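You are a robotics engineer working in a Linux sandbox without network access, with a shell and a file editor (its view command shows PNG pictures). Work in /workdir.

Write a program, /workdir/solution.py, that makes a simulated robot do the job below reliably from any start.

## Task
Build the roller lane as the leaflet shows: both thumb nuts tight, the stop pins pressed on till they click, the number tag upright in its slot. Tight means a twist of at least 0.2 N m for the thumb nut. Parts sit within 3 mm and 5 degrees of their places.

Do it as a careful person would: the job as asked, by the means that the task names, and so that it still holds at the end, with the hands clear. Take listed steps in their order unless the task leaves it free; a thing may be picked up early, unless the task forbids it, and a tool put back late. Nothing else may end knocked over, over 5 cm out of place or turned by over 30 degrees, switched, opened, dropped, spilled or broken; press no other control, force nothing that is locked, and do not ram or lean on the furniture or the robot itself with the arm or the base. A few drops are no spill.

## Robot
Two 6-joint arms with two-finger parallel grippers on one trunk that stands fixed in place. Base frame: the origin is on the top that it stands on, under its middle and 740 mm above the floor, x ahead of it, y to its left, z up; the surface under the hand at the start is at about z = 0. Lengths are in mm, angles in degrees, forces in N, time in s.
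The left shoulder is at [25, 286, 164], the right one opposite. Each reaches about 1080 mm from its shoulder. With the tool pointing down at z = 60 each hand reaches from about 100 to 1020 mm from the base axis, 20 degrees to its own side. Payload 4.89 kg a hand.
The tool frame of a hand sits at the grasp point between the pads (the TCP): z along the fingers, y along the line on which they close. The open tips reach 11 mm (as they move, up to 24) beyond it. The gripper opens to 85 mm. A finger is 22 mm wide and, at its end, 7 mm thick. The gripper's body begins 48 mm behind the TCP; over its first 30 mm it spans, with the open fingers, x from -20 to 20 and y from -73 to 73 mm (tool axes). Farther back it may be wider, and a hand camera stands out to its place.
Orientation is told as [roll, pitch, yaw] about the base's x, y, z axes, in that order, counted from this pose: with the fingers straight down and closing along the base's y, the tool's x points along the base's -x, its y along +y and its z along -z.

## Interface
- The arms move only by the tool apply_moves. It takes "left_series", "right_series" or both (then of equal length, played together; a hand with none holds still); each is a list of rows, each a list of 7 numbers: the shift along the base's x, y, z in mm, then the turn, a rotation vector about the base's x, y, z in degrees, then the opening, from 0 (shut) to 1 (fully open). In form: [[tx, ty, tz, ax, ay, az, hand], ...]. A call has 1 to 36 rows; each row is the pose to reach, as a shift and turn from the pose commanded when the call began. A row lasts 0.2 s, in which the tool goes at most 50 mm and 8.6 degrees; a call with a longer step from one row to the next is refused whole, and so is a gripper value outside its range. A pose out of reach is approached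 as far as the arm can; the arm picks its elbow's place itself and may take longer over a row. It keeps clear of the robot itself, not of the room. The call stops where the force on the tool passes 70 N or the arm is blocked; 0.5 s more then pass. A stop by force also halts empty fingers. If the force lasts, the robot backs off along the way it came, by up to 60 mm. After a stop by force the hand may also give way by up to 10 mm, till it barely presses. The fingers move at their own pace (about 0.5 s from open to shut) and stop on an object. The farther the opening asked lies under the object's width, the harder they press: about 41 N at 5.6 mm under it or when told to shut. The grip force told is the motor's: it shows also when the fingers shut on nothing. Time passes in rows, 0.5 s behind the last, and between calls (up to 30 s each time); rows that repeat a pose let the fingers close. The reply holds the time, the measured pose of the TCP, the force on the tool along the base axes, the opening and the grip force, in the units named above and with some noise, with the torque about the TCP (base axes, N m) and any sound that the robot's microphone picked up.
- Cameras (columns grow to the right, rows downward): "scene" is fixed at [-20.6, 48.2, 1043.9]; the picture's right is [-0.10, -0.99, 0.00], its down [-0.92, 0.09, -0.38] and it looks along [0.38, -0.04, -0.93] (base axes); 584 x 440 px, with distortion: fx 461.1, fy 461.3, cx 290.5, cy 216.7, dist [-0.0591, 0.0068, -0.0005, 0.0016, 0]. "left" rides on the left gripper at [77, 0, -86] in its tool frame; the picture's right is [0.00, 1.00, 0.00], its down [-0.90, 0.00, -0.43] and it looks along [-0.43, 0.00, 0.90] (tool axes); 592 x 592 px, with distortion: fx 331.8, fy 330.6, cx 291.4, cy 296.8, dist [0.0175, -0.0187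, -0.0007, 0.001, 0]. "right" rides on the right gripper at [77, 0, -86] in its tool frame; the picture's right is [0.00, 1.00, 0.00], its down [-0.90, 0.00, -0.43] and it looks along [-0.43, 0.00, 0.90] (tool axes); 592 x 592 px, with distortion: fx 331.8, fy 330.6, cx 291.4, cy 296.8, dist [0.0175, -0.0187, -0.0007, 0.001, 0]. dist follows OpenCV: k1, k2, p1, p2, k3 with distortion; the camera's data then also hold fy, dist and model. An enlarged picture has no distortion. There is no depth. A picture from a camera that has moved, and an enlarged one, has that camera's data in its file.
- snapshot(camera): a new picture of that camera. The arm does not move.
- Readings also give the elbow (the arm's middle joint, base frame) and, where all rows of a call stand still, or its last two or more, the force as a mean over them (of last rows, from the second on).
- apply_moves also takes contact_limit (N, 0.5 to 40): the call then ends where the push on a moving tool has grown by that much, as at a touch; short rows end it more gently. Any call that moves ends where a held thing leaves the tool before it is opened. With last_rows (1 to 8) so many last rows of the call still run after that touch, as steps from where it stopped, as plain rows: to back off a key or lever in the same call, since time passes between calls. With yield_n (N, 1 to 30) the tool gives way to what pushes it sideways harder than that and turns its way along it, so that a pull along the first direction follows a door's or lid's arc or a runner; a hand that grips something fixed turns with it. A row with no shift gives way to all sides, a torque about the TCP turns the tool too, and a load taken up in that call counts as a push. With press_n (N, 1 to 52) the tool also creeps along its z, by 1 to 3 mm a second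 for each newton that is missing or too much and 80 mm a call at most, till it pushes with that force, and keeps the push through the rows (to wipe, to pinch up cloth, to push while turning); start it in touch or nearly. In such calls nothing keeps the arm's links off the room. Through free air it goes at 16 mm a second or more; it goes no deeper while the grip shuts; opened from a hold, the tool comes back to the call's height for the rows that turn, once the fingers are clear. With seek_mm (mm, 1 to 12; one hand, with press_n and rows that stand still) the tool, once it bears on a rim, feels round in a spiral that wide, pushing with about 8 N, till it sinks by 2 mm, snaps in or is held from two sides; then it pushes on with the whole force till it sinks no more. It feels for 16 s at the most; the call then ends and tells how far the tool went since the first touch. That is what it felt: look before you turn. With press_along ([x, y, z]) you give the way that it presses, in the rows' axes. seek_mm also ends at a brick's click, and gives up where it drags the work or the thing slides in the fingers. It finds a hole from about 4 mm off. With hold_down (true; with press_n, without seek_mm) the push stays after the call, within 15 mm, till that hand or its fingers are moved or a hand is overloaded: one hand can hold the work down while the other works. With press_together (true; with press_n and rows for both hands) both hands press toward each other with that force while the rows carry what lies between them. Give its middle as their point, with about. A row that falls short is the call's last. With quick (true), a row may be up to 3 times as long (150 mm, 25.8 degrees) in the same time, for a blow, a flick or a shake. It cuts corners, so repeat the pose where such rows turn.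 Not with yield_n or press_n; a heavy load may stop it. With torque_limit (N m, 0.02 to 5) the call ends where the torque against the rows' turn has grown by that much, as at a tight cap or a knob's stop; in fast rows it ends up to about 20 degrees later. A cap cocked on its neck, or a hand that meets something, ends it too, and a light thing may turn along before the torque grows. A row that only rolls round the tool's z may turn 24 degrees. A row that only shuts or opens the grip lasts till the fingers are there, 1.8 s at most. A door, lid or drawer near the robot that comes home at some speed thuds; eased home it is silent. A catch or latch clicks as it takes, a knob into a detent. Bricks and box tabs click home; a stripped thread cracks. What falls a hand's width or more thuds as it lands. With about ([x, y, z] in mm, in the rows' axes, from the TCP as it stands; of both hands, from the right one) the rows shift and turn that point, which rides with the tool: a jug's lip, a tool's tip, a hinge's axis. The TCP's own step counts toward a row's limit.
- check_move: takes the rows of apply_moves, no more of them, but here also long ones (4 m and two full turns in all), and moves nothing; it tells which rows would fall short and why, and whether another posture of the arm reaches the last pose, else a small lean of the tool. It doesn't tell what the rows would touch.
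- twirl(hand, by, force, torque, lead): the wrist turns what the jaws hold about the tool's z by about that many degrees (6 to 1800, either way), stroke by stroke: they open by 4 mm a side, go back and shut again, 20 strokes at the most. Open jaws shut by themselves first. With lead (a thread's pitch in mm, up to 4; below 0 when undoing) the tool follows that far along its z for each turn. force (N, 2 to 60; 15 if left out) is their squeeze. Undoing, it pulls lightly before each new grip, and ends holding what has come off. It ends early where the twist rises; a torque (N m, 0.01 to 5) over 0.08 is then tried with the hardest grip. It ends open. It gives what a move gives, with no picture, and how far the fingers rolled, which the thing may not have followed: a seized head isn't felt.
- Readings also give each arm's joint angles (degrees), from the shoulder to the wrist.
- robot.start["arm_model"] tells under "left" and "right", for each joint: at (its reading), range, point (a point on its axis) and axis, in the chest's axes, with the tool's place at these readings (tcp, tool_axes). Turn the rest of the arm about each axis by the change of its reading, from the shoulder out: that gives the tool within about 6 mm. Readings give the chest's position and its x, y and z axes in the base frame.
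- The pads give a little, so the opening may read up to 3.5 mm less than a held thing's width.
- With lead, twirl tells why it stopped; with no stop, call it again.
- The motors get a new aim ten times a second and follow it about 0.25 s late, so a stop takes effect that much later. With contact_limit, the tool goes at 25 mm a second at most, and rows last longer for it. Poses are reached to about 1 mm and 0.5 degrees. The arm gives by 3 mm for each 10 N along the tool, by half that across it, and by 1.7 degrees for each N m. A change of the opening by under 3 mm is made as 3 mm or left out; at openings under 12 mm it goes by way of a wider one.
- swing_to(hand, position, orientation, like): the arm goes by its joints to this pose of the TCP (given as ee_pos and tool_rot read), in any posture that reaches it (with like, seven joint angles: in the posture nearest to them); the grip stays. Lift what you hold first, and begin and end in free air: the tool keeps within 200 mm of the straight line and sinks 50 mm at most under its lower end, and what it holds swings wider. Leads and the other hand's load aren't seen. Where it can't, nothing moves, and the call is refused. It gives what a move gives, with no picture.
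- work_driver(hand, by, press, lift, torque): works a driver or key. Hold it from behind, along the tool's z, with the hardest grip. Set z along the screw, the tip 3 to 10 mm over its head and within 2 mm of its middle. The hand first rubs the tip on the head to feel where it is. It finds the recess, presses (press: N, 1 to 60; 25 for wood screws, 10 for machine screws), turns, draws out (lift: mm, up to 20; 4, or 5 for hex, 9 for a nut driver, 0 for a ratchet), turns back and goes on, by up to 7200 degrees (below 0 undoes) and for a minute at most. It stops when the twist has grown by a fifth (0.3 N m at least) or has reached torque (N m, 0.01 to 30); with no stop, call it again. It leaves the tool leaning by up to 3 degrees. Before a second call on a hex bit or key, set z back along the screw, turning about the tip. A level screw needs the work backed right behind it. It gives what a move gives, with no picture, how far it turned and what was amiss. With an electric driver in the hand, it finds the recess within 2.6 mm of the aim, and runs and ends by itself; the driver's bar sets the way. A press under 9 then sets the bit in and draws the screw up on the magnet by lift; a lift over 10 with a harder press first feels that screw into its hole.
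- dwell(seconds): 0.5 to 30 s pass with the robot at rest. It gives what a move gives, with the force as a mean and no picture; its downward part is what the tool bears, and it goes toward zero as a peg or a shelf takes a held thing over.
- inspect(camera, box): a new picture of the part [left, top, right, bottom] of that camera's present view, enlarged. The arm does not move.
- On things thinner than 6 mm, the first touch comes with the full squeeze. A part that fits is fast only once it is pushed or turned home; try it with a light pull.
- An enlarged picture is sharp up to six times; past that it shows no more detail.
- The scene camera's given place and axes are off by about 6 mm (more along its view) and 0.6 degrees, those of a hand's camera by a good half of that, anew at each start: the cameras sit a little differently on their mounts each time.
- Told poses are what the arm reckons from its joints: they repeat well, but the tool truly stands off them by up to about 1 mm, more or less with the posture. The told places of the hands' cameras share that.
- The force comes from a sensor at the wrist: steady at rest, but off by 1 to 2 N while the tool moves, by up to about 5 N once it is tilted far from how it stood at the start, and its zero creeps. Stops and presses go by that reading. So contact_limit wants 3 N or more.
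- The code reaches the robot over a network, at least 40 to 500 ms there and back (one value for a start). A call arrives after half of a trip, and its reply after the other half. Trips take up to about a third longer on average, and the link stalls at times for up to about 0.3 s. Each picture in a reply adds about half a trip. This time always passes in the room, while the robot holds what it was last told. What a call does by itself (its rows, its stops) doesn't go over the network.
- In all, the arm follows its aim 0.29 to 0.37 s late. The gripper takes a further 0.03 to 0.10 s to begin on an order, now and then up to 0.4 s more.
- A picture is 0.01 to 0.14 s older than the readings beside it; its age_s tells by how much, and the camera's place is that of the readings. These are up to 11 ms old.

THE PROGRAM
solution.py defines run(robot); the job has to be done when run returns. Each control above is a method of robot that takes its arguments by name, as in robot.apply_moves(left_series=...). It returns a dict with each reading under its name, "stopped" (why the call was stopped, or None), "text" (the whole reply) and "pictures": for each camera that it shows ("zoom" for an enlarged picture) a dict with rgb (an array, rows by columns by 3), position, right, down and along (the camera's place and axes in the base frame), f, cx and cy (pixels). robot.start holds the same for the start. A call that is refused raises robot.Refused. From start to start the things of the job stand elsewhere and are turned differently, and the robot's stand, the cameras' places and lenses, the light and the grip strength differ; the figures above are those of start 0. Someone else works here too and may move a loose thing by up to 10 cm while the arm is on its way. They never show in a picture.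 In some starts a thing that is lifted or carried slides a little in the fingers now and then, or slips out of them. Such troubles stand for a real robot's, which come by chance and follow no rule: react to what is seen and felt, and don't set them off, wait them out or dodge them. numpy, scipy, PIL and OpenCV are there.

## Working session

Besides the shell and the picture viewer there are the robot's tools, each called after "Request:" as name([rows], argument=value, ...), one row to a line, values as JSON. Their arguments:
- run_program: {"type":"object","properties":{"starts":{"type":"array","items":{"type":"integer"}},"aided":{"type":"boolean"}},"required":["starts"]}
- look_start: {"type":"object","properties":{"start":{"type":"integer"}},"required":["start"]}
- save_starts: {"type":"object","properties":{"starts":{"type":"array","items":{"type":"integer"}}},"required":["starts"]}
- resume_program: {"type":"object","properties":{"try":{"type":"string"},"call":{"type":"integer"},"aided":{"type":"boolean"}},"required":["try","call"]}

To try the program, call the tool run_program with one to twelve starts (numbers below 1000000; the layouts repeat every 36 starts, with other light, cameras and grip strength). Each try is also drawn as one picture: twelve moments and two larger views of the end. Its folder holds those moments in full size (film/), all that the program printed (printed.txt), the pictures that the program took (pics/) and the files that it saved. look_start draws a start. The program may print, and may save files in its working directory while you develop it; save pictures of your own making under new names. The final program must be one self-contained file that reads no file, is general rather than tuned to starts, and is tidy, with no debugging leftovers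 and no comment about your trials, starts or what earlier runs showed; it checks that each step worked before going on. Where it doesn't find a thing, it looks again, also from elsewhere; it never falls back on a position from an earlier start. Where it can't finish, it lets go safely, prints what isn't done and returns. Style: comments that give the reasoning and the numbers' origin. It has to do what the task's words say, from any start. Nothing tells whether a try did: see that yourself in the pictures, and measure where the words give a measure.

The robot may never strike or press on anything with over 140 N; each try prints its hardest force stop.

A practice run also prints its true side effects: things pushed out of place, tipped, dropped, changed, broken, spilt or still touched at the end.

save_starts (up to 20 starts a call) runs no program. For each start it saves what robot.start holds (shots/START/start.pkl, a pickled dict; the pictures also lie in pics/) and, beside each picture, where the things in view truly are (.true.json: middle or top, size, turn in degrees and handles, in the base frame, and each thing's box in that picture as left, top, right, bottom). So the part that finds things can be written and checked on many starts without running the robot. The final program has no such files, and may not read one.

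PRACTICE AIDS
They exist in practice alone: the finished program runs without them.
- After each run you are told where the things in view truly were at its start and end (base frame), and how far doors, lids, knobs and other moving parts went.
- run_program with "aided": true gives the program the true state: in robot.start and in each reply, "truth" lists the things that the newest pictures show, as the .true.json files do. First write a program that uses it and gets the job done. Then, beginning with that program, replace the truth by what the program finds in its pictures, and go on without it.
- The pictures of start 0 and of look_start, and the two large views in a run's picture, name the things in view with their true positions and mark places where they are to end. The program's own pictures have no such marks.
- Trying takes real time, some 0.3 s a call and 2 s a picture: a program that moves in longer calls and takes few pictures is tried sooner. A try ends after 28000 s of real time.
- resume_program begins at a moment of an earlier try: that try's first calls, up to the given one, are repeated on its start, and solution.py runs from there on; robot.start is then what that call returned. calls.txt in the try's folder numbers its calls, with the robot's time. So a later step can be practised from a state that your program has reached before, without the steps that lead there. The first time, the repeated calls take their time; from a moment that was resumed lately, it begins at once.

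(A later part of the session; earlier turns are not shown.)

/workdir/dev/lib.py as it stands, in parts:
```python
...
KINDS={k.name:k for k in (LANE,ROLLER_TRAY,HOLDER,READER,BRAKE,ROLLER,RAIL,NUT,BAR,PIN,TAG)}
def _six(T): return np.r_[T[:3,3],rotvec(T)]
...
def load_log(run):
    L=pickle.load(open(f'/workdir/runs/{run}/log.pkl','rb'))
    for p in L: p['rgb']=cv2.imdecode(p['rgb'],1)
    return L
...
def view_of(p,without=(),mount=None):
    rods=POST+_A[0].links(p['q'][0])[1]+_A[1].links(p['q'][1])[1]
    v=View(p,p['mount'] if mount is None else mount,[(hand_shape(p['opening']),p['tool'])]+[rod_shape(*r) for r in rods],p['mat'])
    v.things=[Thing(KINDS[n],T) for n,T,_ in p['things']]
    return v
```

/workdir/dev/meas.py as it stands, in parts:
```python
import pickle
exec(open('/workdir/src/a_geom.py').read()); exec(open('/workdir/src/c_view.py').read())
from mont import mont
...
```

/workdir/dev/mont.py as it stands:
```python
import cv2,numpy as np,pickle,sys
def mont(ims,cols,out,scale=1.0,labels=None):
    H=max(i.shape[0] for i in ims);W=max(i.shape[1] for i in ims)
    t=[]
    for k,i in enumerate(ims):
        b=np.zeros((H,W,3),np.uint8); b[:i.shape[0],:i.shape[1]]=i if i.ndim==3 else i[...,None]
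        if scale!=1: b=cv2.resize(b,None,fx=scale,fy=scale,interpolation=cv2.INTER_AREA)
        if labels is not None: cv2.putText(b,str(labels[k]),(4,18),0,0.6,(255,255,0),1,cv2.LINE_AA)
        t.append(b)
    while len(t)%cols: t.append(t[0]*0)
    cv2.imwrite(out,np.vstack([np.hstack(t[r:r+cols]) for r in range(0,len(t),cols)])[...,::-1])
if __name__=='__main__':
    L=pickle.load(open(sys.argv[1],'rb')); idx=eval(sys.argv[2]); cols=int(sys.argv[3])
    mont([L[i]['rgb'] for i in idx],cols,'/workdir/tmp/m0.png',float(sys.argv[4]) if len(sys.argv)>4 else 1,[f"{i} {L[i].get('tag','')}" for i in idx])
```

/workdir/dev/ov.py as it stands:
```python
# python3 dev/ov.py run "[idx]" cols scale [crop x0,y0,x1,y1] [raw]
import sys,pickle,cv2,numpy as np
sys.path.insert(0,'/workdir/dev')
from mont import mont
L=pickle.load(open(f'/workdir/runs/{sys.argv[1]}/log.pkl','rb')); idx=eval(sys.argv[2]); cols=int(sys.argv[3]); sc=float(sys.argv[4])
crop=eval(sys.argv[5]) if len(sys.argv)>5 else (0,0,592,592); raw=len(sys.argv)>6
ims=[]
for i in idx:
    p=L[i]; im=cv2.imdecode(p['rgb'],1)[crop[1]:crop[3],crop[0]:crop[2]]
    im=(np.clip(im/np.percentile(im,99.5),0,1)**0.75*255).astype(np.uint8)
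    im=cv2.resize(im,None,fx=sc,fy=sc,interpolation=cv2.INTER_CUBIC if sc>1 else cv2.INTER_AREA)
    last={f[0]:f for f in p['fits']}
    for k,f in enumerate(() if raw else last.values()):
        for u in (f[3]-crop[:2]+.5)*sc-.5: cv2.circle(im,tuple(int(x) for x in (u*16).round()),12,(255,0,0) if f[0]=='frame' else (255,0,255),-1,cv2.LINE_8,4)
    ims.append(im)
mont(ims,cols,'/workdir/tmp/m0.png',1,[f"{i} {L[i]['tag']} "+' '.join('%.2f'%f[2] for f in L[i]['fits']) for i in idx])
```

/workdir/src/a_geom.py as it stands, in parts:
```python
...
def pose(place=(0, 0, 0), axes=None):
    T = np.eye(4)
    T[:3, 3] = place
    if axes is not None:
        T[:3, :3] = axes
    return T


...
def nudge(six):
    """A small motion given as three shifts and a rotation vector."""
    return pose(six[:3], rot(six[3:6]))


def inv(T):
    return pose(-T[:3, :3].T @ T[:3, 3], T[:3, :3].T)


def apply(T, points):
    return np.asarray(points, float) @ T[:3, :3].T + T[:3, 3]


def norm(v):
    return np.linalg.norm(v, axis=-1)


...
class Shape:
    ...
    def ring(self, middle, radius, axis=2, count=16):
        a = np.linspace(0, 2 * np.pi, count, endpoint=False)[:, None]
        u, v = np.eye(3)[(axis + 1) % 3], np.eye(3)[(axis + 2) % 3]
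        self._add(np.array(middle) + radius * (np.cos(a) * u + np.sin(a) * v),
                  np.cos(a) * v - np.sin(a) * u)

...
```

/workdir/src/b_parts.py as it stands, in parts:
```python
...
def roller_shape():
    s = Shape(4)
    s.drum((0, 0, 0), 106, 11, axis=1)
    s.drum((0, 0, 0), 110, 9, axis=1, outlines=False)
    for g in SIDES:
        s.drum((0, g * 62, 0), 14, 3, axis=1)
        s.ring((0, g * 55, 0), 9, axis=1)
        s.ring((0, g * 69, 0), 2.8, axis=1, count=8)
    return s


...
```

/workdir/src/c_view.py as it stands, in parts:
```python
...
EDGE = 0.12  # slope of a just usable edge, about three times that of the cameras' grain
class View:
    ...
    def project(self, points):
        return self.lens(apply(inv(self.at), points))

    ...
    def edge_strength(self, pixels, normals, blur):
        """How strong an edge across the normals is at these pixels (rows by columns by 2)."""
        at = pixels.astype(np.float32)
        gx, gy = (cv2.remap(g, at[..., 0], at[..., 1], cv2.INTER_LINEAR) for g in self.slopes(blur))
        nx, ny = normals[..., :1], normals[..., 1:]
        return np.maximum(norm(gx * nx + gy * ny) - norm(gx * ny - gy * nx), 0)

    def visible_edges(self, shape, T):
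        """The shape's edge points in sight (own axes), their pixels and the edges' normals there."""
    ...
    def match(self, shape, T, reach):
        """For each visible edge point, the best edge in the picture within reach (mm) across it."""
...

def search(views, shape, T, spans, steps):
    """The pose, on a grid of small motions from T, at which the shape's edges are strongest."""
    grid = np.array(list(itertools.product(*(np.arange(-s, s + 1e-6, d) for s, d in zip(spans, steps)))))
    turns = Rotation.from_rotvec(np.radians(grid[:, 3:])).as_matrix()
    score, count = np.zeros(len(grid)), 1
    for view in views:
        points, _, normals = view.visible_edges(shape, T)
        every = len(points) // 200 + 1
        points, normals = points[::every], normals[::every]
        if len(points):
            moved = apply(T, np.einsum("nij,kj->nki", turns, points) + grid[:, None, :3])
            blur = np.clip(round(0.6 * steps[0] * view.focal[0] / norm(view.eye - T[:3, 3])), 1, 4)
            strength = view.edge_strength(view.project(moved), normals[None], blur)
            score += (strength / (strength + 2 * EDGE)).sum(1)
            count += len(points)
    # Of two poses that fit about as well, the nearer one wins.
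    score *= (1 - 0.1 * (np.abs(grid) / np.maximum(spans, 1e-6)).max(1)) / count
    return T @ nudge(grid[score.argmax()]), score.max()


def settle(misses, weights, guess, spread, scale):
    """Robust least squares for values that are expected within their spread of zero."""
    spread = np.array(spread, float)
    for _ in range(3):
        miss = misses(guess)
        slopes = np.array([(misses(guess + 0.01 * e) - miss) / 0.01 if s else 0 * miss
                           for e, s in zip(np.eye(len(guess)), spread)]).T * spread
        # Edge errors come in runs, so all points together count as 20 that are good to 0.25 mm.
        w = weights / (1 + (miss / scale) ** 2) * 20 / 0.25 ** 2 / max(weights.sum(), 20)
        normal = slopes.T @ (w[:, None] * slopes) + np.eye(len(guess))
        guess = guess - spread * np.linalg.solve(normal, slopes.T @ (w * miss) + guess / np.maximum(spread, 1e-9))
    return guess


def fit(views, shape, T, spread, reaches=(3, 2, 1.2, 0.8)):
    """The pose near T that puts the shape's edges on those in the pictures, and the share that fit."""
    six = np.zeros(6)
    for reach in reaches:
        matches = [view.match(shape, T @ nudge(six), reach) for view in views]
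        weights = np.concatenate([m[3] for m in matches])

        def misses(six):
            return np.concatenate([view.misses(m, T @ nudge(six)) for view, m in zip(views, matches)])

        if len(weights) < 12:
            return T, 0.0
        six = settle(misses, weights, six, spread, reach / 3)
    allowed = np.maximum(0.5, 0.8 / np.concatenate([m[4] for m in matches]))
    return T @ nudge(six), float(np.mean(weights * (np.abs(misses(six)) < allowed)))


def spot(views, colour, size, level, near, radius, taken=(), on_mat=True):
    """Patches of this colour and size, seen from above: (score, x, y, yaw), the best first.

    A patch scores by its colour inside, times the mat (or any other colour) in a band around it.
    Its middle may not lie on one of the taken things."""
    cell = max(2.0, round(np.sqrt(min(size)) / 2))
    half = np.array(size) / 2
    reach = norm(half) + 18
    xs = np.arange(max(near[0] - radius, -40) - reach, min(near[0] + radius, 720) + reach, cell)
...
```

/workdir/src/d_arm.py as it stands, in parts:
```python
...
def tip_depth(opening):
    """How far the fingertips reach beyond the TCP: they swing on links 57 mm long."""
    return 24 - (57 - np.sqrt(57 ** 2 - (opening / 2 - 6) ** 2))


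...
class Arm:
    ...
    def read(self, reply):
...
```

View /workdir/tmp/m0.png

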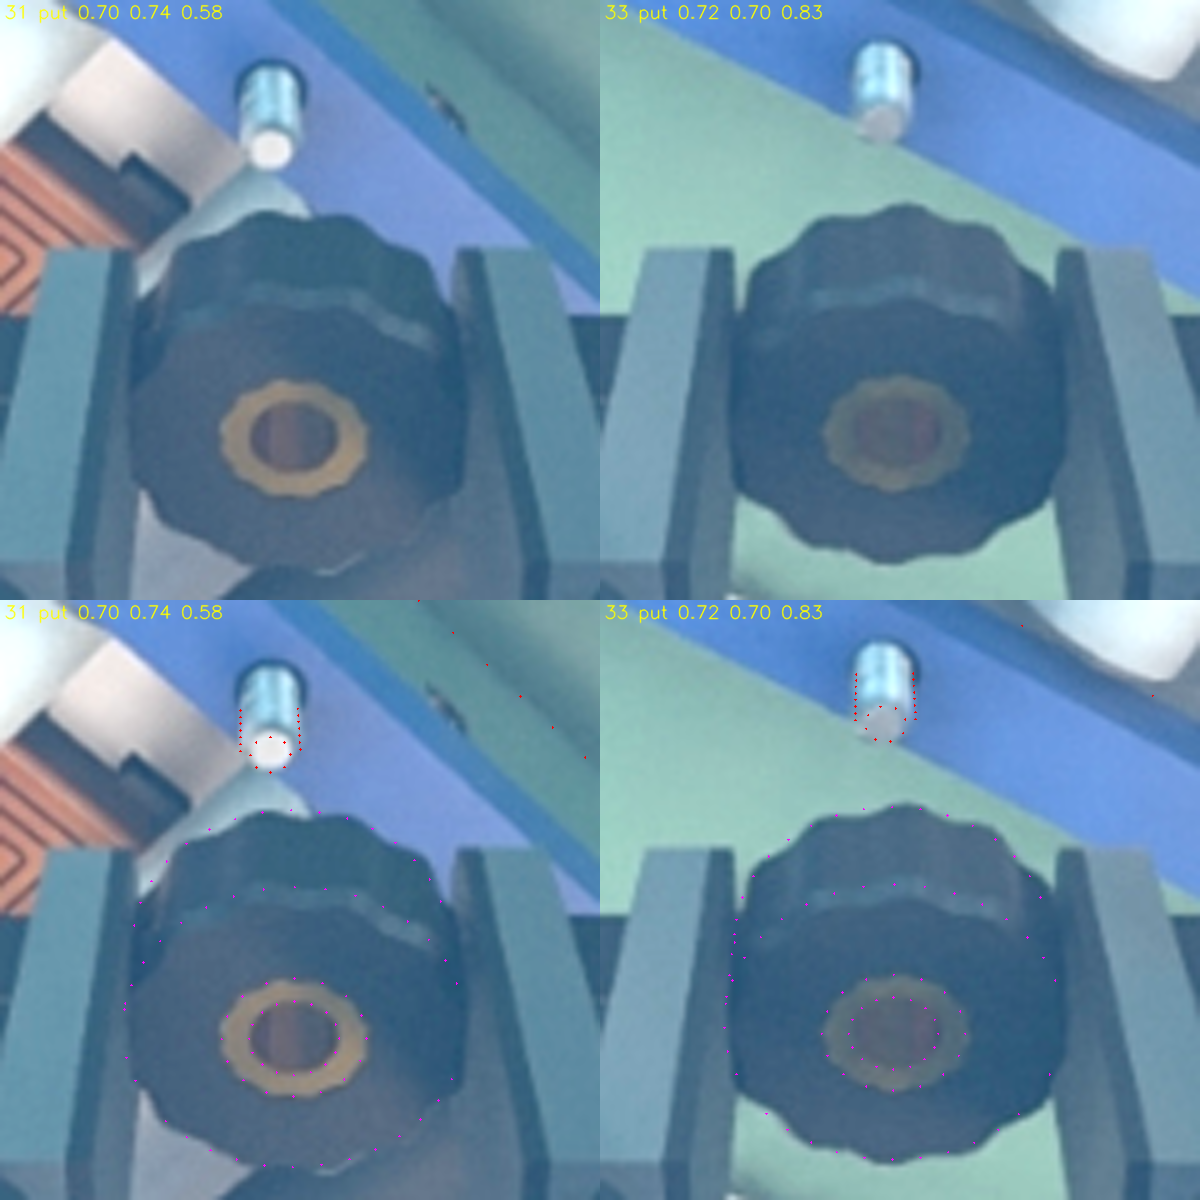

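```bash
cd /workdir && cat > solution.py <<'EOF'
import numpy as np
def show(n,r):
    print(n, np.round(r['right_ee_pos'],1), np.round(r['right_tool_rot'],1), 'F',r['right_wrist_force'],'T',r['right_ft_torque'],'op',r['right_opening'],r['right_gripper_force'],'t',r['clock'],'|',r.get('stopped'),'|',r['text'].split('chest axes')[-1].partition('\n')[2].replace('\n','; '), [k for k in r if not k.startswith(('left','right','chest'))])
def run(robot):
    show('start',robot.start)
    o=18/85
    r=robot.apply_moves(right_series=[[0,0,0,0,0,0,o]]*3,press_n=8,seek_mm=3); show('seek',r)
    r=robot.apply_moves(right_series=[[0,0,0,0,0,0,o]]*3); show('still',r)
    for k in range(2):
        r=robot.twirl(hand='right',by=100,force=15,torque=0.3,lead=1); show('twirl',r)
        oo=r['right_opening']/85
        r=robot.apply_moves(right_series=[[0,0,0,0,0,20*j,oo] for j in range(1,6)]); show('back',r)
    r=robot.twirl(hand='right',by=170,force=15,torque=0.3,lead=1); show('twirl',r)
EOF
```

```text
(no output)
```

Request:
resume_program(try="016_start1", call=261, aided=true)

```text
start 1: the program ran to its end; ended at 459 s after 7 calls; force stops 0; side effects: none; picture: runs/017_start1/film.png
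truly, at the start (base frame, mm): lane frame middle [312.0, -22.0, 33.0], turned -89.0 degrees; tag reader middle [412.0, 379.0, 8.0], turned -135.0 degrees; lane roller middle [307.0, -248.0, 24.0], turned -96.0 degrees; brake roller middle [288.0, -415.0, 24.0], turned -96.0 degrees; lane roller middle [302.0, -289.0, 24.0], turned -96.0 degrees; lane roller middle [298.0, -331.0, 24.0], turned -96.0 degrees; lane roller middle [293.0, -373.0, 24.0], turned -96.0 degrees; lane roller middle [284.0, -456.0, 24.0], turned -96.0 degrees; guide rail middle [409.0, 41.0, 7.0], turned -89.0 degrees; guide rail middle [442.0, 19.0, 7.0], turned -91.0 degrees; stop bar middle [412.0, 208.0, 6.0], turned -92.0 degrees; number tag middle [294.0, 290.0, 24.0], turned -35.0 degrees; thumb nut middle [138.0, -26.0, 9.0], turned -138.0 degrees; stop pin middle [118.0, 100.0, 11.0], turned -176.0 degrees; thumb nut middle [475.0, 265.0, 9.0], turned -153.0 degrees; leaflet middle [586.0, 17.0, 133.0], turned -91.0 degrees
truly, at the end (base frame, mm): lane frame middle [312.0, -22.0, 33.0], turned -89.0 degrees; tag reader middle [312.0, -49.0, 15.0], turned 91.0 degrees; lane roller middle [312.0, -26.0, 35.0], turned -89.0 degrees; brake roller middle [312.0, 20.0, 35.0], turned -89.0 degrees; lane roller middle [311.0, 66.0, 35.0], turned -89.0 degrees; lane roller middle [314.0, -118.0, 35.0], turned -89.0 degrees; lane roller middle [313.0, -164.0, 35.0], turned -89.0 degrees; lane roller middle [313.0, -72.0, 35.0], turned -89.0 degrees; guide rail middle [376.0, -48.0, 47.0], turned -89.0 degrees; guide rail middle [248.0, -50.0, 47.0], turned -89.0 degrees; stop bar middle [412.0, 208.0, 6.0], turned -92.0 degrees; number tag middle [294.0, 290.0, 24.0], turned -35.0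 degrees; thumb nut middle [138.0, -26.0, 9.0], turned -138.0 degrees; stop pin middle [118.0, 100.0, 11.0], turned -176.0 degrees; thumb nut middle [248.0, -50.0, 67.0], turned -162.0 degrees; stop pin middle [218.0, 412.0, 11.0], turned -50.0 degrees
start [248.9 -48.   93.7] [ 0.2  0.6 45.4] F [0.2, 0.3, 1.3] T [0.01, -0.03, 0.02] op 25.7 18.1 t 417.6 | stopped in row 6 (right hand): the force on the tool changed by as much as was asked; the commanded pose now lies on the row's line, as far along as the tool got | stopped in row 6 (right hand): the force on the tool changed by as much as was asked; the commanded pose now lies on the row's line, as far along as the tool got ['stopped', 'text', 'clock', 'stopped in row 6 (right hand)', 'truth', 'pictures', 'arm_model']
seek [248.8 -49.2  87.9] [ 0.3  0.7 45.4] F [0.1, -0.5, 0.6] T [0.09, 0.0, 0.01] op 25.4 17.4 t 421.5 | stopped in row 3 (right hand): it sank and bears again, or is held from two sides; the commanded pose is now the measured one | stopped in row 3 (right hand): it sank and bears again, or is held from two sides; the commanded pose is now the measured one ['stopped', 'text', 'clock', 'the right tool went since the first touch', 'stopped in row 3 (right hand)', 'truth', 'pictures']
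still [248.8 -49.2  87.9] [ 0.3  0.7 45.4] F [0.2, -0.5, 0.4] T [0.09, 0.01, 0.01] op 25.4 17.4 t 422.8 | None |  ['stopped', 'text', 'clock', 'truth', 'pictures']
twirl [248.3 -49.9  87.6] [ -0.4   0.1 -54.9] F [-0.2, -0.5, 0.3] T [0.09, -0.04, 0.0] op 38.2 0.0 t 430.4 | None | fingers rolled: 100.0; strokes: 2 ['stopped', 'text', 'clock', 'fingers rolled', 'strokes', 'truth', 'pictures']
back [248.2 -50.1  87.4] [-0.6  0.1 45.6] F [0.4, -0.4, 0.1] T [0.06, 0.06, 0.01] op 38.2 0.2 t 432.1 | None |  ['stopped', 'text', 'clock', 'truth', 'pictures']
twirl [247.9 -49.8  87.3] [ -0.1  -0.7 -54.8] F [0.2, -0.1, 0.2] T [0.04, 0.04, 0.01] op 38.6 0.0 t 439.9 | None | fingers rolled: 100.0; strokes: 2 ['stopped', 'text', 'clock', 'fingers rolled', 'strokes', 'truth', 'pictures']
back [247.9 -49.8  87.3] [-0.1 -0.7 45.6] F [-0.1, -0.2, 0.0] T [0.04, 0.0, 0.01] op 38.6 0.0 t 441.7 | None |  ['stopped', 'text', 'clock', 'truth', 'pictures']
twirl [248.  -50.2  86.8] [ 0.5 -0.6 -4.5] F [-0.1, -0.4, 0.2] T [0.06, -0.01, 0.0] op 38.6 0.1 t 458.5 | None | fingers rolled: 170.0; strokes: 3 ['stopped', 'text', 'clock', 'fingers rolled', 'strokes', 'truth', 'pictures']
```

```bash
cd /workdir && cat > solution.py <<'EOF'
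import numpy as np
def show(n,r):
    print(n, np.round(r['right_ee_pos'],1), np.round(r['right_tool_rot'],1), 'F',r['right_wrist_force'][2],'T',r['right_ft_torque'][2],'op',r['right_opening'],r['right_gripper_force'],'t',r['clock'],'|',(r.get('stopped') or '')[:90], r.get('heard',''))
def run(robot):
    o=18/85; oo=36/85
    A=lambda rows,**k: robot.apply_moves(right_series=rows,**k)
    r=A([[0,0,0,0,0,10*j,oo] for j in range(1,6)])
    for k in range(24):
        r=A([[0,0,0,0,0,0,o]])
        r=A([[0,0,0,0,0,-20*j,o] for j in range(1,9)],torque_limit=0.1)
        if r['stopped'] or k%5==0: show('turn%d'%k,r)
        if r['stopped']: break
        r=A([[0,0,0,0,0,0,oo]]+[[0,0,-0.44*(j==8),0,0,20*j,oo] for j in range(1,9)])
    r=A([[0,0,0,0,0,0,0]]*3); show('shut',r)
    for k in range(8):
        r=A([[0,0,0,0,0,-1*j,0] for j in (1,2,3,3,3)]); show('more',r)
    r=A([[0,0,0,0,0,0,oo]]*3); show('open',r)
    r=robot.twirl(hand='right',by=90,force=15,torque=1.5,lead=1); show('twirl',r); print(r['text'].split('chest axes')[-1])
EOF
```

```text
(no output)
```

Request:
resume_program(try="017_start1", call=268)

```text
start 1: the program ran to its end; ended at 565 s after 47 calls; force stops 0; side effects: none; picture: runs/018_start1/film.png
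truly, at the start (base frame, mm): lane frame middle [312.0, -22.0, 33.0], turned -89.0 degrees; tag reader middle [412.0, 379.0, 8.0], turned -135.0 degrees; lane roller middle [307.0, -248.0, 24.0], turned -96.0 degrees; brake roller middle [288.0, -415.0, 24.0], turned -96.0 degrees; lane roller middle [302.0, -289.0, 24.0], turned -96.0 degrees; lane roller middle [298.0, -331.0, 24.0], turned -96.0 degrees; lane roller middle [293.0, -373.0, 24.0], turned -96.0 degrees; lane roller middle [284.0, -456.0, 24.0], turned -96.0 degrees; guide rail middle [409.0, 41.0, 7.0], turned -89.0 degrees; guide rail middle [442.0, 19.0, 7.0], turned -91.0 degrees; stop bar middle [412.0, 208.0, 6.0], turned -92.0 degrees; number tag middle [294.0, 290.0, 24.0], turned -35.0 degrees; thumb nut middle [138.0, -26.0, 9.0], turned -138.0 degrees; stop pin middle [118.0, 100.0, 11.0], turned -176.0 degrees; thumb nut middle [475.0, 265.0, 9.0], turned -153.0 degrees; leaflet middle [586.0, 17.0, 133.0], turned -91.0 degrees
truly, at the end (base frame, mm): lane frame middle [312.0, -22.0, 33.0], turned -89.0 degrees; tag reader middle [312.0, -49.0, 15.0], turned 91.0 degrees; lane roller middle [312.0, -26.0, 35.0], turned -89.0 degrees; brake roller middle [312.0, 20.0, 35.0], turned -89.0 degrees; lane roller middle [311.0, 66.0, 35.0], turned -90.0 degrees; lane roller middle [314.0, -118.0, 35.0], turned -89.0 degrees; lane roller middle [313.0, -164.0, 35.0], turned -89.0 degrees; lane roller middle [313.0, -72.0, 35.0], turned -89.0 degrees; guide rail middle [376.0, -48.0, 47.0], turned -89.0 degrees; guide rail middle [247.0, -50.0, 47.0], turned -89.0 degrees; stop bar middle [412.0, 208.0, 6.0], turned -92.0 degrees; number tag middle [294.0, 290.0, 24.0], turned -35.0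 degrees; thumb nut middle [138.0, -26.0, 9.0], turned -138.0 degrees; stop pin middle [118.0, 100.0, 11.0], turned -176.0 degrees; thumb nut middle [248.0, -50.0, 62.0], turned 172.0 degrees; stop pin middle [218.0, 412.0, 11.0], turned -50.0 degrees
turn0 [247.8 -50.1  87. ] [   0.4   -0.7 -114.6] F 0.2 T 0.01 op 26.1 20.5 t 463.8 |  
turn5 [247.9 -49.9  84.7] [   0.4   -0.6 -114.4] F 0.0 T 0.02 op 25.4 18.1 t 495.1 |  
turn10 [247.6 -50.1  82.8] [   0.6   -0.8 -114.5] F 0.5 T 0.02 op 25.7 19.7 t 527.4 |  
turn11 [248.1 -50.2  82.6] [ 0.6 -0.6 -0.6] F 0.1 T -0.17 op 25.4 18.1 t 533.2 | stopped in row 4 (right hand): the torque grew by the amount asked; the commanded pose is  
shut [248.1 -50.1  82.6] [ 0.5 -0.6  1.1] F 0.4 T 0.01 op 25.4 25.0 t 534.6 |  
more [248.  -50.1  82.6] [ 0.5 -0.6 -1.7] F -0.1 T 0.05 op 25.4 25.3 t 536.4 |  
more [248.  -50.1  82.6] [ 0.4 -0.7 -4.7] F 0.5 T 0.05 op 25.4 25.5 t 538.1 |  
more [248.  -50.1  82.6] [ 0.3 -0.8 -7.7] F 0.9 T 0.14 op 25.4 25.4 t 539.9 |  
more [248.  -50.1  82.6] [  0.3  -0.7 -10.5] F 1.7 T 0.1 op 25.4 24.8 t 541.6 |  
more [248.  -50.1  82.6] [  0.3  -0.8 -13.7] F -0.2 T 0.29 op 25.4 25.3 t 543.4 |  
more [248.  -50.   82.6] [  0.2  -0.8 -16.7] F 0.4 T 0.25 op 25.4 25.6 t 545.1 |  
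more [247.9 -50.   82.6] [  0.2  -0.8 -19.4] F 0.2 T 0.34 op 25.4 25.8 t 546.9 |  
more [247.9 -50.   82.5] [  0.1  -0.8 -22.4] F 2.2 T 0.17 op 25.4 25.4 t 548.6 |  
open [247.9 -50.1  82.5] [  0.4  -0.4 -22.9] F 0.1 T -0.01 op 36.3 0.0 t 550.2 |  
twirl [247.4 -49.6  82.2] [  0.5  -0.4 -52.6] F 0.7 T -0.01 op 38.2 0.0 t 564.8 |  
: [[1.0, 0.0, 0.0], [0.0, 1.0, 0.0], [0.0, 0.0, 1.0]]
fingers rolled: 90.0
strokes: 2
```

```bash
cd /workdir && cat > solution.py <<'EOF'
import numpy as np
def show(n,r):
    print(n, np.round(r['right_ee_pos'],1), np.round(r['right_tool_rot'],1), 'F',r['right_wrist_force'][2],'T',r['right_ft_torque'][2],'op',r['right_opening'],r['right_gripper_force'],'t',r['clock'],'|',(r.get('stopped') or '')[:70], r.get('heard',''))
def run(robot):
    o=18/85; oo=36/85
    A=lambda rows,**k: robot.apply_moves(right_series=rows,**k)
    def back(r):
        d=40-r['right_tool_rot'][2]
        return A([[0,0,0,0,0,0,oo]]+[[0,0,0,0,0,d*j/8,oo] for j in range(1,9)])
    r=robot.start
    print([t for t in r['truth'] if 'nut' in t['name']])
    for lim in (0.25,0.3,0.4,0.5,0.7):
        r=back(r)
        r=A([[0,0,0,0,0,0,0]]*2)
        r=A([[0,0,0,0,0,-1.5*j,0] for j in range(1,31)],torque_limit=lim); show('own %.2f'%lim,r)
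    for lim in (0.3,0.4,0.5,0.7):
        r=back(r)
        r=robot.twirl(hand='right',by=60,force=60,torque=lim,lead=1); show('twirl %.2f'%lim,r)
    print([t for t in robot.snapshot(camera='right')['truth'] if 'nut' in t['name']])
EOF
```

```text
(no output)
```

Request:
resume_program(try="018_start1", call=304, aided=true)

```text
start 1: the program ran to its end; ended at 636 s after 24 calls; force stops 0; side effects: none; picture: runs/019_start1/film.png
truly, at the start (base frame, mm): lane frame middle [312.0, -22.0, 33.0], turned -89.0 degrees; tag reader middle [412.0, 379.0, 8.0], turned -135.0 degrees; lane roller middle [307.0, -248.0, 24.0], turned -96.0 degrees; brake roller middle [288.0, -415.0, 24.0], turned -96.0 degrees; lane roller middle [302.0, -289.0, 24.0], turned -96.0 degrees; lane roller middle [298.0, -331.0, 24.0], turned -96.0 degrees; lane roller middle [293.0, -373.0, 24.0], turned -96.0 degrees; lane roller middle [284.0, -456.0, 24.0], turned -96.0 degrees; guide rail middle [409.0, 41.0, 7.0], turned -89.0 degrees; guide rail middle [442.0, 19.0, 7.0], turned -91.0 degrees; stop bar middle [412.0, 208.0, 6.0], turned -92.0 degrees; number tag middle [294.0, 290.0, 24.0], turned -35.0 degrees; thumb nut middle [138.0, -26.0, 9.0], turned -138.0 degrees; stop pin middle [118.0, 100.0, 11.0], turned -176.0 degrees; thumb nut middle [475.0, 265.0, 9.0], turned -153.0 degrees; leaflet middle [586.0, 17.0, 133.0], turned -91.0 degrees
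truly, at the end (base frame, mm): lane frame middle [311.0, -22.0, 33.0], turned -89.0 degrees; tag reader middle [312.0, -49.0, 15.0], turned 91.0 degrees; lane roller middle [312.0, -26.0, 35.0], turned -89.0 degrees; brake roller middle [312.0, 20.0, 35.0], turned -89.0 degrees; lane roller middle [311.0, 66.0, 35.0], turned -90.0 degrees; lane roller middle [314.0, -118.0, 35.0], turned -89.0 degrees; lane roller middle [313.0, -164.0, 35.0], turned -89.0 degrees; lane roller middle [313.0, -72.0, 35.0], turned -89.0 degrees; guide rail middle [375.0, -48.0, 47.0], turned -89.0 degrees; guide rail middle [247.0, -50.0, 47.0], turned -89.0 degrees; stop bar middle [412.0, 208.0, 6.0], turned -92.0 degrees; number tag middle [294.0, 290.0, 24.0], turned -35.0 degrees; thumb nut middle [138.0, -26.0, 9.0], turned -138.0 degrees; stop pin middle [118.0, 100.0, 11.0], turned -176.0 degrees; thumb nut middle [248.0, -50.0, 62.0], turned 165.0 degrees; stop pin middle [218.0, 412.0, 11.0], turned -50.0 degrees
[{'name': 'thumb nut', 'centre': [138.0, -26.0, 9.0], 'size': [26.0, 26.0, 17.0], 'yaw': -138.0, 'tilt': 0, 'foot_top_z': [0.0, 17.0]}, {'name': 'thumb nut', 'centre': [248.0, -50.0, 62.0], 'size': [26.0, 26.0, 17.0], 'yaw': -167.0, 'tilt': 0, 'foot_top_z': [54.0, 71.0]}]
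own 0.25 [248.  -50.   82.3] [ 0.2 -0.8 24.2] F 0.4 T -0.18 op 25.4 25.9 t 541.8 | stopped in row 13 (right hand): the torque grew by the amount asked; t 
own 0.30 [247.8 -50.2  82. ] [ 0.1 -0.9 21.6] F 0.2 T -0.25 op 25.4 25.7 t 550.2 | stopped in row 14 (right hand): the torque grew by the amount asked; t 
own 0.40 [247.7 -50.2  81.6] [ 0.  -0.9 12. ] F 0.2 T -0.27 op 25.4 26.1 t 560.7 | stopped in row 21 (right hand): the torque grew by the amount asked; t 
own 0.50 [247.3 -50.   81.1] [ 0.  -1.  -3.9] F 2.2 T 0.29 op 25.7 25.5 t 574.4 |  
own 0.70 [247.2 -50.   81.1] [-0.1 -1.  -4.8] F 0.4 T 0.32 op 25.7 25.9 t 587.9 |  
twirl 0.30 [247.2 -50.3  81.4] [-0.1 -1.1 30.3] F -0.1 T 0.0 op 38.2 0.0 t 604.4 | the twist at the wrist rose to the torque asked for 
twirl 0.40 [247.2 -50.1  81.3] [  0.6  -0.7 -19.6] F 0.2 T -0.01 op 38.6 0.0 t 614.4 |  
twirl 0.50 [246.5 -50.   81.8] [  0.7   0.4 -20.4] F 0.6 T 0.0 op 38.6 0.0 t 625.5 |  
twirl 0.70 [245.4 -49.2  82.1] [ -0.5   1.2 -20.1] F 0.2 T -0.01 op 38.6 0.0 t 635.8 |  
[{'name': 'thumb nut', 'centre': [138.0, -26.0, 9.0], 'size': [26.0, 26.0, 17.0], 'yaw': -138.0, 'tilt': 0, 'foot_top_z': [0.0, 17.0]}, {'name': 'thumb nut', 'centre': [248.0, -50.0, 62.0], 'size': [26.0, 26.0, 17.0], 'yaw': 165.0, 'tilt': 0, 'foot_top_z': [54.0, 71.0]}]
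```

```bash
cd /workdir && python3 - <<'EOF'
import re,glob,numpy as np,collections
np.set_printoptions(precision=2,suppress=True,linewidth=200)
D=collections.defaultdict(list)
for f in sorted(glob.glob('runs/016_*/notes.txt')):
    kind=None
    for l in open(f):
        m=re.search(r'===== (\w+ \w+)',l)
        if m: kind=m.group(1)
        m=re.search(r'hand([01]) ([\d.]+) \[(.*)\]',l)
        if m:
            v=[float(m.group(2))]+[float(x) for x in m.group(3).split()]
            if m.group(1)=='0': a=v
            elif a[0]>0.45 or v[0]>0.45: D[kind.split()[1]].append((f[14],a,v))
for k,r in D.items():
    print(k,len(r))
    A=np.array([x[1] for x in r]);B=np.array([x[2] for x in r])
    print('  tight med',np.median(A,0)[:5],' wide med',np.median(B,0)[:5],'mad',np.median(abs(B-np.median(B,0)),0)[:5])
    for s,a,b in r:
        if abs(a[2]-b[2])>0.8 or abs(a[3]-b[3])>0.8 or abs(a[4]-b[4])>1.5: print('   ',s,np.array(a[:5]),np.array(b[:5]))
EOF
```

```text
reader 8
  tight med [ 0.94 -0.06  0.14  0.07  0.06]  wide med [ 0.92 -0.06  0.17 -0.08  0.02] mad [0.04 0.12 0.16 0.22 0.19]
    5 [ 0.85 -0.07  0.24 -0.04 -0.05] [ 0.9  -0.06  0.55 -1.36 -0.28]
roller 36
  tight med [ 0.81 -0.3   0.05  0.01  0.04]  wide med [ 0.84 -0.29 -0.01  0.51  1.04] mad [0.04 0.3  0.57 0.74 0.58]
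    1 [ 0.88 -0.58  0.68  0.05  0.03] [ 0.89 -0.48  0.82  0.96  1.31]
    1 [ 0.9  -0.74  0.41  0.13  0.02] [ 0.88 -0.58  0.36  1.95  1.32]
    1 [ 0.84 -0.47 -0.08 -0.01  0.07] [ 0.91 -0.34  0.32  2.58  5.08]
    1 [ 0.81 -0.67  0.22  0.01  0.01] [ 0.91 -0.62  0.5   4.1   5.99]
    2 [ 0.62  0.04  0.07  0.03 -0.03] [0.66 0.05 0.36 1.01 0.9 ]
    3 [ 0.8  -0.72  0.03 -0.09 -0.07] [ 0.73 -0.72 -1.57 -0.    0.31]
    3 [ 0.85 -0.53 -0.81  0.14  0.17] [ 0.69 -0.48 -2.15  2.29 -1.97]
    3 [ 0.67 -0.4  -0.16  0.19  0.05] [ 0.84 -0.4  -1.78  1.17 -0.35]
    3 [ 0.8  -0.73 -0.82  0.07  0.1 ] [ 0.74 -0.67 -1.72  1.21 -1.51]
    3 [ 0.84 -0.75  0.43  0.08  0.04] [ 0.75 -0.81  0.55  1.05  1.33]
    3 [ 0.9  -0.54 -1.24  0.16  0.2 ] [ 0.81 -0.57 -1.94  1.67 -0.37]
    4 [ 0.75 -0.61  0.18 -0.01  0.03] [ 0.71 -0.46  0.49 -1.58  2.02]
    4 [ 0.87  0.15  0.28  0.2  -0.02] [ 0.85  0.15 -0.17  1.44  0.21]
    4 [ 0.81 -0.58  0.56  0.01  0.04] [ 0.81 -0.47  0.63 -0.27  1.64]
    5 [ 0.79 -0.64 -0.38 -0.17  0.06] [ 0.77 -0.64 -0.06 -1.29  2.73]
    5 [ 0.79 -0.08 -1.26  0.01  0.12] [ 0.83 -0.13 -1.23  1.47  1.77]
    5 [ 0.73 -0.13  0.59  0.08 -0.01] [ 0.84 -0.18 -1.48  0.6   1.61]
    5 [0.73 0.08 0.52 0.   0.04] [ 0.83  0.09 -1.61 -0.58  1.09]
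    5 [ 0.56 -0.31  0.58  0.11 -0.1 ] [ 0.81 -0.5  -1.74  0.96 -5.14]
    6 [0.79 0.29 0.01 0.01 0.04] [0.84 0.28 0.03 0.14 1.81]
    6 [ 0.7   0.22  0.41  0.04 -0.01] [0.73 0.23 0.62 0.94 1.8 ]
rail 8
  tight med [ 0.94  0.03 -0.08  0.15 -0.02]  wide med [0.94 0.03 0.07 0.39 0.38] mad [0.02 0.13 0.2  0.21 0.31]
    4 [ 0.71  0.14 -0.27 -0.26  0.05] [0.62 0.11 6.97 0.15 1.84]
nut 8
  tight med [0.75 0.12 0.14 0.04 0.01]  wide med [ 0.77  0.14  0.44 -0.07  1.4 ] mad [0.05 0.31 0.36 0.55 0.5 ]
    1 [ 0.72 -0.69  0.42  0.06  0.  ] [ 0.7  -0.64  1.42 -0.98  0.73]
    2 [ 0.67 -0.05 -0.31  0.02  0.04] [ 0.69 -0.03 -0.17  0.42  2.15]
    4 [ 0.78 -0.24  0.63  0.07 -0.  ] [ 0.83 -0.22  1.18 -0.06  1.63]
    4 [0.66 0.29 0.83 0.16 0.01] [0.75 0.3  0.31 1.67 1.97]
    6 [ 0.8   0.44 -0.22 -0.04  0.04] [ 0.83  0.41  0.67 -0.68  1.84]
bar 4
  tight med [ 0.92  0.17  0.85 -0.03  0.07]  wide med [ 0.94  0.17  1.16 -0.23  0.62] mad [0.02 0.31 0.55 0.21 0.17]
pin 7
  tight med [ 0.65  0.15  0.44  0.02 -0.05]  wide med [ 0.65  0.15  0.49 -0.62 -1.04] mad [0.01 0.22 0.89 0.72 0.49]
    1 [ 0.69 -0.42 -0.12  0.11 -0.1 ] [ 0.71 -0.41 -1.08  0.73 -1.11]
    2 [ 0.66  0.15 -0.04 -0.02 -0.1 ] [ 0.65  0.15  0.49 -1.34 -1.93]
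    4 [ 0.6   0.88  0.72  0.05 -0.03] [ 0.48  0.37 -0.63  1.75 -1.35]
    4 [ 0.66  0.26  0.6   0.02 -0.05] [ 0.64  0.26  1.2  -1.12 -1.04]
    6 [ 0.58  0.29  0.44 -0.03 -0.  ] [ 0.58  0.29  1.38 -1.5  -0.49]
tag 4
  tight med [ 0.77 -0.18  0.15 -0.03  0.06]  wide med [ 0.74  0.12 -1.8  -1.92  2.88] mad [0.03 0.2  2.42 1.06 4.02]
    2 [ 0.78 -0.48  0.13 -0.04  0.06] [ 0.68  0.16 -4.53 -3.04  5.55]
    4 [ 0.83  0.46  1.55  0.1  -0.07] [ 0.86  0.48  2.73 -2.91 -2.49]
    6 [ 0.73  0.12  0.18 -0.01  0.09] [ 0.74  0.09 -3.89 -0.92 14.23]
```

```bash
cd /workdir && grep -n "in_hand" runs/016_start1/notes.txt | cut -c1-150 | sed -n 2,7p; python3 dev/ov.py 016_start1 "[17,19,21]" 3 1.6 "(150,0,450,592)"
```

```text
20:  [64 135s] in_hand #15 0.91 [-0.33 -0.06 -0.02  0.1  -0.   -0.05] err [-0.6  0.5 -1.3]
30:  [88 169s] in_hand #17 0.88 [-0.58  0.68  0.05  0.03 -0.   -0.1 ] err [-0.3  0.2 -0.9]
40:  [112 204s] in_hand #19 0.9 [-0.74  0.41  0.13  0.02 -0.   -0.  ] err [ 0.   0.5 -1.4]
50:  [136 240s] in_hand #21 0.84 [-0.47 -0.08 -0.01  0.07 -0.    0.13] err [-1.   0.2 -0.4]
60:  [160 274s] in_hand #23 0.84 [-0.49  0.2   0.05  0.06 -0.   -0.03] err [-0.4  0.2 -0.3]
70:  [184 307s] in_hand #25 0.81 [-0.67  0.22  0.01  0.01 -0.   -0.23] err [-0.   0.8 -0.7]
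```

View /workdir/tmp/m0.png

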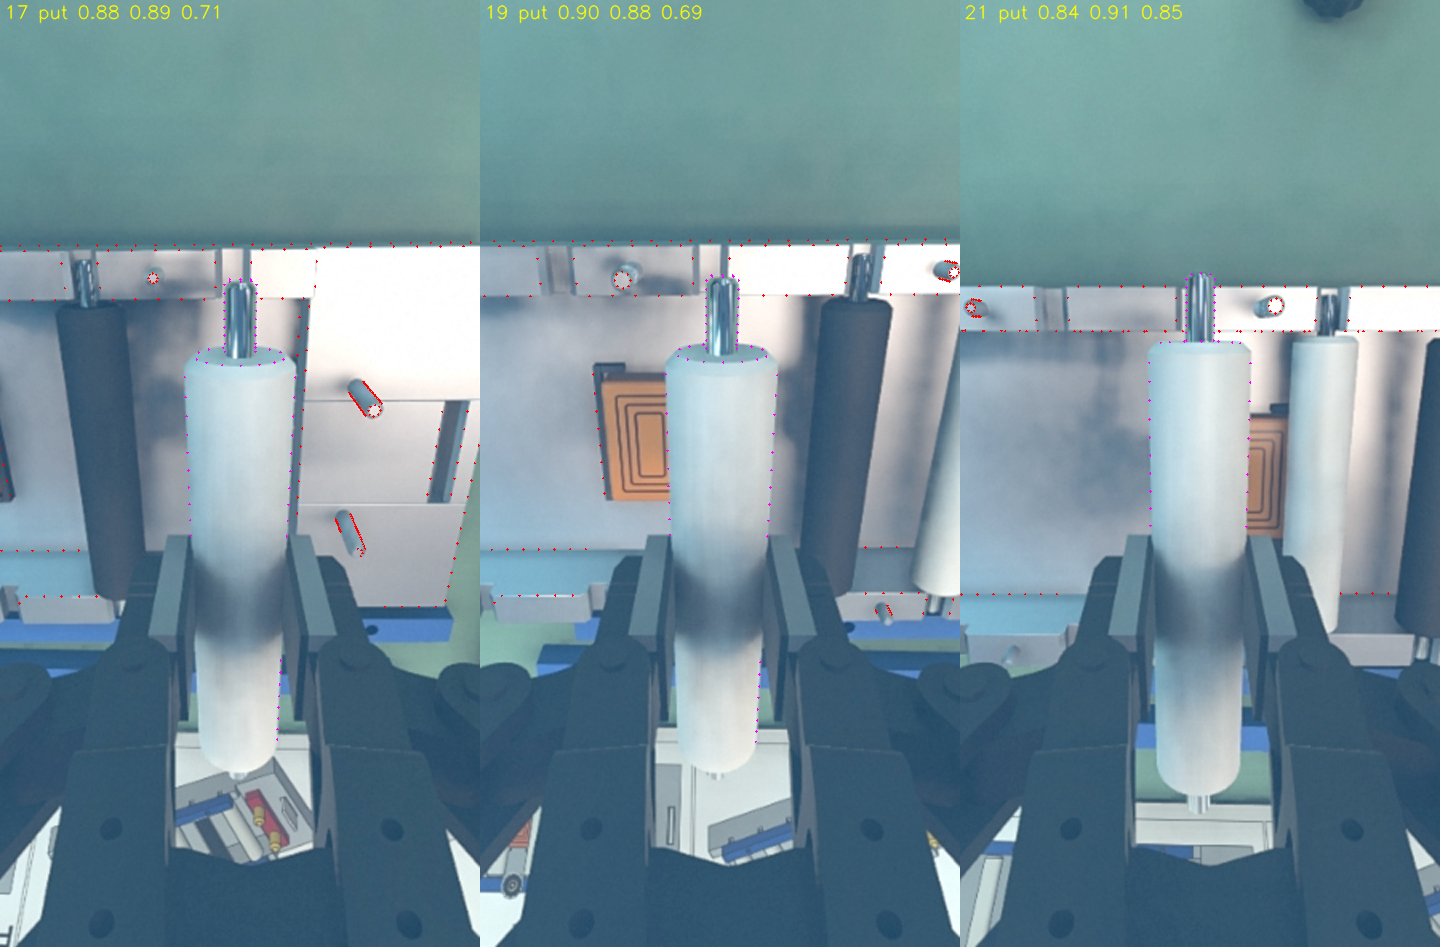

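```bash
cd /workdir && python3 - <<'EOF'
import re
p='src/c_view.py'; s=open(p).read()
a=s.index('def search('); b=s.index('def settle(')
s=s[:a]+'''def search(views, shape, T, spans, steps, about=None):
    """The pose, on a grid of small motions from T, at which the shape's edges are strongest.

    The motions count in the axes, and turn round the origin, of the pose `about`, else of T."""
    about = T if about is None else about
    grid = np.array(list(itertools.product(*(np.arange(-s, s + 1e-6, d) for s, d in zip(spans, steps)))))
    turns = Rotation.from_rotvec(np.radians(grid[:, 3:])).as_matrix()
    score, count = np.zeros(len(grid)), 1
    for view in views:
        points, _, normals = view.visible_edges(shape, T)
        every = len(points) // 200 + 1
        points, normals = apply(inv(about) @ T, points[::every]), normals[::every]
        if len(points):
            moved = apply(about, np.einsum("nij,kj->nki", turns, points) + grid[:, None, :3])
            blur = np.clip(round(0.6 * max(steps[:3]) * view.focal[0] / norm(view.eye - T[:3, 3])), 1, 4)
            strength = view.edge_strength(view.project(moved), normals[None], blur)
            score += (strength / (strength + 2 * EDGE)).sum(1)
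            count += len(points)
    # Of two poses that fit about as well, the nearer one wins.
    score *= (1 - 0.1 * (np.abs(grid) / np.maximum(spans, 1e-6)).max(1)) / count
    return about @ nudge(grid[score.argmax()]) @ inv(about) @ T, score.max()


'''+s[b:]
a=s.index('def fit('); b=s.index('def spot(')
s=s[:a]+'''def fit(views, shape, T, spread, reaches=(1.5, 1, 0.7), about=None):
    """The pose near T that puts the shape's edges on those in the pictures, and the share that fit."""
    about = T if about is None else about
    local, six = inv(about) @ T, np.zeros(6)
    for reach in reaches:
        matches = [view.match(shape, about @ nudge(six) @ local, reach) for view in views]
        weights = np.concatenate([m[3] for m in matches])

        def misses(six):
            return np.concatenate([view.misses(m, about @ nudge(six) @ local) for view, m in zip(views, matches)])

        if len(weights) < 12:
            return T, 0.0
        six = settle(misses, weights, six, spread, reach / 3)
    allowed = np.maximum(0.5, 0.8 / np.concatenate([m[4] for m in matches]))
    return about @ nudge(six) @ local, float(np.mean(weights * (np.abs(misses(six)) < allowed)))


'''+s[b:]
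open(p,'w').write(s)
p='src/b_parts.py'; s=open(p).read()
s=s.replace('''        s.ring((0, g * 55, 0), 9, axis=1)
''','''        s.ring((0, g * 53, 0), 11, axis=1, count=24)
        s.ring((0, g * 55, 0), 9, axis=1, count=24)
''')
open(p,'w').write(s)
EOF
cat > dev/t14.py <<'EOF'
exec(open('/workdir/dev/lib.py').read())
import collections
D=collections.defaultdict(list)
for s in range(1,7):
    for p in load_log(f'016_start{s}'):
        if p['tag']!='put': continue
        n,T,_=min([t for t in p['things'] if not t[2] and t[0] not in('frame','roller tray')],key=lambda t:norm(t[1][:3,3]-p['tool'][:3,3]))
        k=KINDS[n]
        if p['opening']<k.size[0]-3.5: continue
        v=view_of(p)
        A=pose(apply(p['tool'],(0,0,tip_depth(p['opening'])-7)),p['tool'][:3,:3])
        own=pose(A[:3,3],T[:3,:3])
        T1,_=search([v],k.shape,T,(0,6,0,0,0,0),(.5,)*6); T1,q1=fit([v],k.shape,T1,(1,1,.3,.3,.1,.3))
        T2,_=search([v],k.shape,T,(6,0,6,0,10,0),(1,1,1,1,1,1),A); T2,q2=fit([v],k.shape,T2,(1.5,1,1.5,.1,2,.3),about=A)
        D[n.split()[1]].append((s,p['i'],np.r_[q1,_six(inv(T)@T1)[:4]],np.r_[q2,_six(inv(T)@T2)[:4]]))
for k,r in D.items():
    A=np.array([x[2] for x in r]);B=np.array([x[3] for x in r])
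    print(k,len(r),' tight med',np.median(A,0),' wide med',np.median(B,0),'mad',np.median(abs(B-np.median(B,0)),0))
    for s,i,a,b in r:
        if b[0]>a[0]+0.04 or abs(a[2])>1.2: print('   ',s,i,a,b)
EOF
python3 dev/t14.py
```

```text
reader 8  tight med [ 0.93 -0.09  0.14  0.08  0.08]  wide med [ 0.94 -0.09  0.25 -0.12  0.1 ] mad [0.02 0.18 0.21 0.22 0.31]
    6 13 [0.92 0.56 1.72 0.09 0.22] [ 0.93  0.56  2.02 -0.18  0.99]
roller 36  tight med [ 0.76 -0.32  0.03  0.03  0.06]  wide med [ 0.79 -0.35 -0.09  0.26  0.76] mad [0.05 0.36 0.64 0.44 0.4 ]
    1 21 [ 0.75 -0.57 -0.05 -0.03  0.04] [ 0.79 -0.52  0.11  0.6   1.49]
    2 20 [ 0.82 -0.36 -1.24 -0.03  0.14] [ 0.85 -0.33 -0.99 -0.54  0.77]
    3 19 [ 0.76 -0.43 -1.54  0.25  0.15] [ 0.81 -0.43 -1.72  1.32  0.12]
    3 23 [ 0.74 -0.94  0.4   0.11  0.04] [ 0.79 -0.9   0.36  1.04  0.65]
    3 25 [ 0.8  -0.63 -1.44  0.22  0.19] [ 0.79 -0.62 -1.53  0.79  0.29]
    5 17 [ 0.73 -0.07 -1.4   0.16  0.16] [ 0.81 -0.08 -1.37  0.69  0.71]
    5 19 [ 0.82 -0.15 -1.76  0.16  0.2 ] [ 0.84 -0.14 -1.6  -0.04  0.79]
    5 21 [ 0.82  0.24 -1.5   0.18  0.31] [ 0.85  0.24 -1.29 -0.12  1.04]
    5 23 [ 0.83  0.09 -1.95  0.16  0.25] [ 0.85  0.09 -1.67 -0.3   1.06]
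    5 24 [ 0.46 -0.27  0.74  0.04 -0.07] [ 0.82 -0.55 -1.83  0.81 -5.51]
rail 8  tight med [ 0.94  0.02 -0.09  0.14 -0.02]  wide med [0.94 0.02 0.12 0.39 0.44] mad [0.02 0.25 0.24 0.28 0.42]
    4 30 [ 0.69  0.38 -0.81 -0.16 -0.01] [0.75 0.32 1.6  1.2  1.29]
nut 8  tight med [0.73 0.14 0.14 0.01 0.03]  wide med [0.75 0.15 0.49 0.15 1.29] mad [0.03 0.4  0.42 0.79 0.3 ]
    2 32 [0.76 0.64 0.09 0.08 0.06] [ 0.8   0.62 -0.01  0.54  0.98]
    2 34 [ 0.66 -0.07 -0.37  0.06  0.03] [ 0.72 -0.04 -0.47  0.76  1.81]
    4 39 [0.67 0.34 0.93 0.08 0.03] [0.74 0.34 0.46 1.31 1.58]
bar 4  tight med [ 0.93  0.19  0.92 -0.07  0.09]  wide med [ 0.95  0.2   1.17 -0.23  0.64] mad [0.01 0.34 0.54 0.22 0.17]
    1 35 [ 0.88 -1.1   0.72 -0.04  0.11] [ 0.95 -1.11  0.91 -0.05  0.77]
    4 41 [0.92 0.74 1.83 0.12 0.19] [0.93 0.76 2.   0.03 1.11]
pin 7  tight med [ 0.66  0.18  0.48 -0.03 -0.03]  wide med [ 0.64  0.19  0.96 -0.52 -1.19] mad [0.03 0.44 0.63 0.8  0.35]
tag 4  tight med [ 0.76 -0.21  0.19 -0.03  0.05]  wide med [ 0.75  0.18  0.52 -1.85  0.61] mad [0.05 0.22 1.11 1.45 1.49]
    4 47 [ 0.83  0.64  1.97 -0.05  0.  ] [ 0.85  0.6   2.71 -2.87 -2.31]
```

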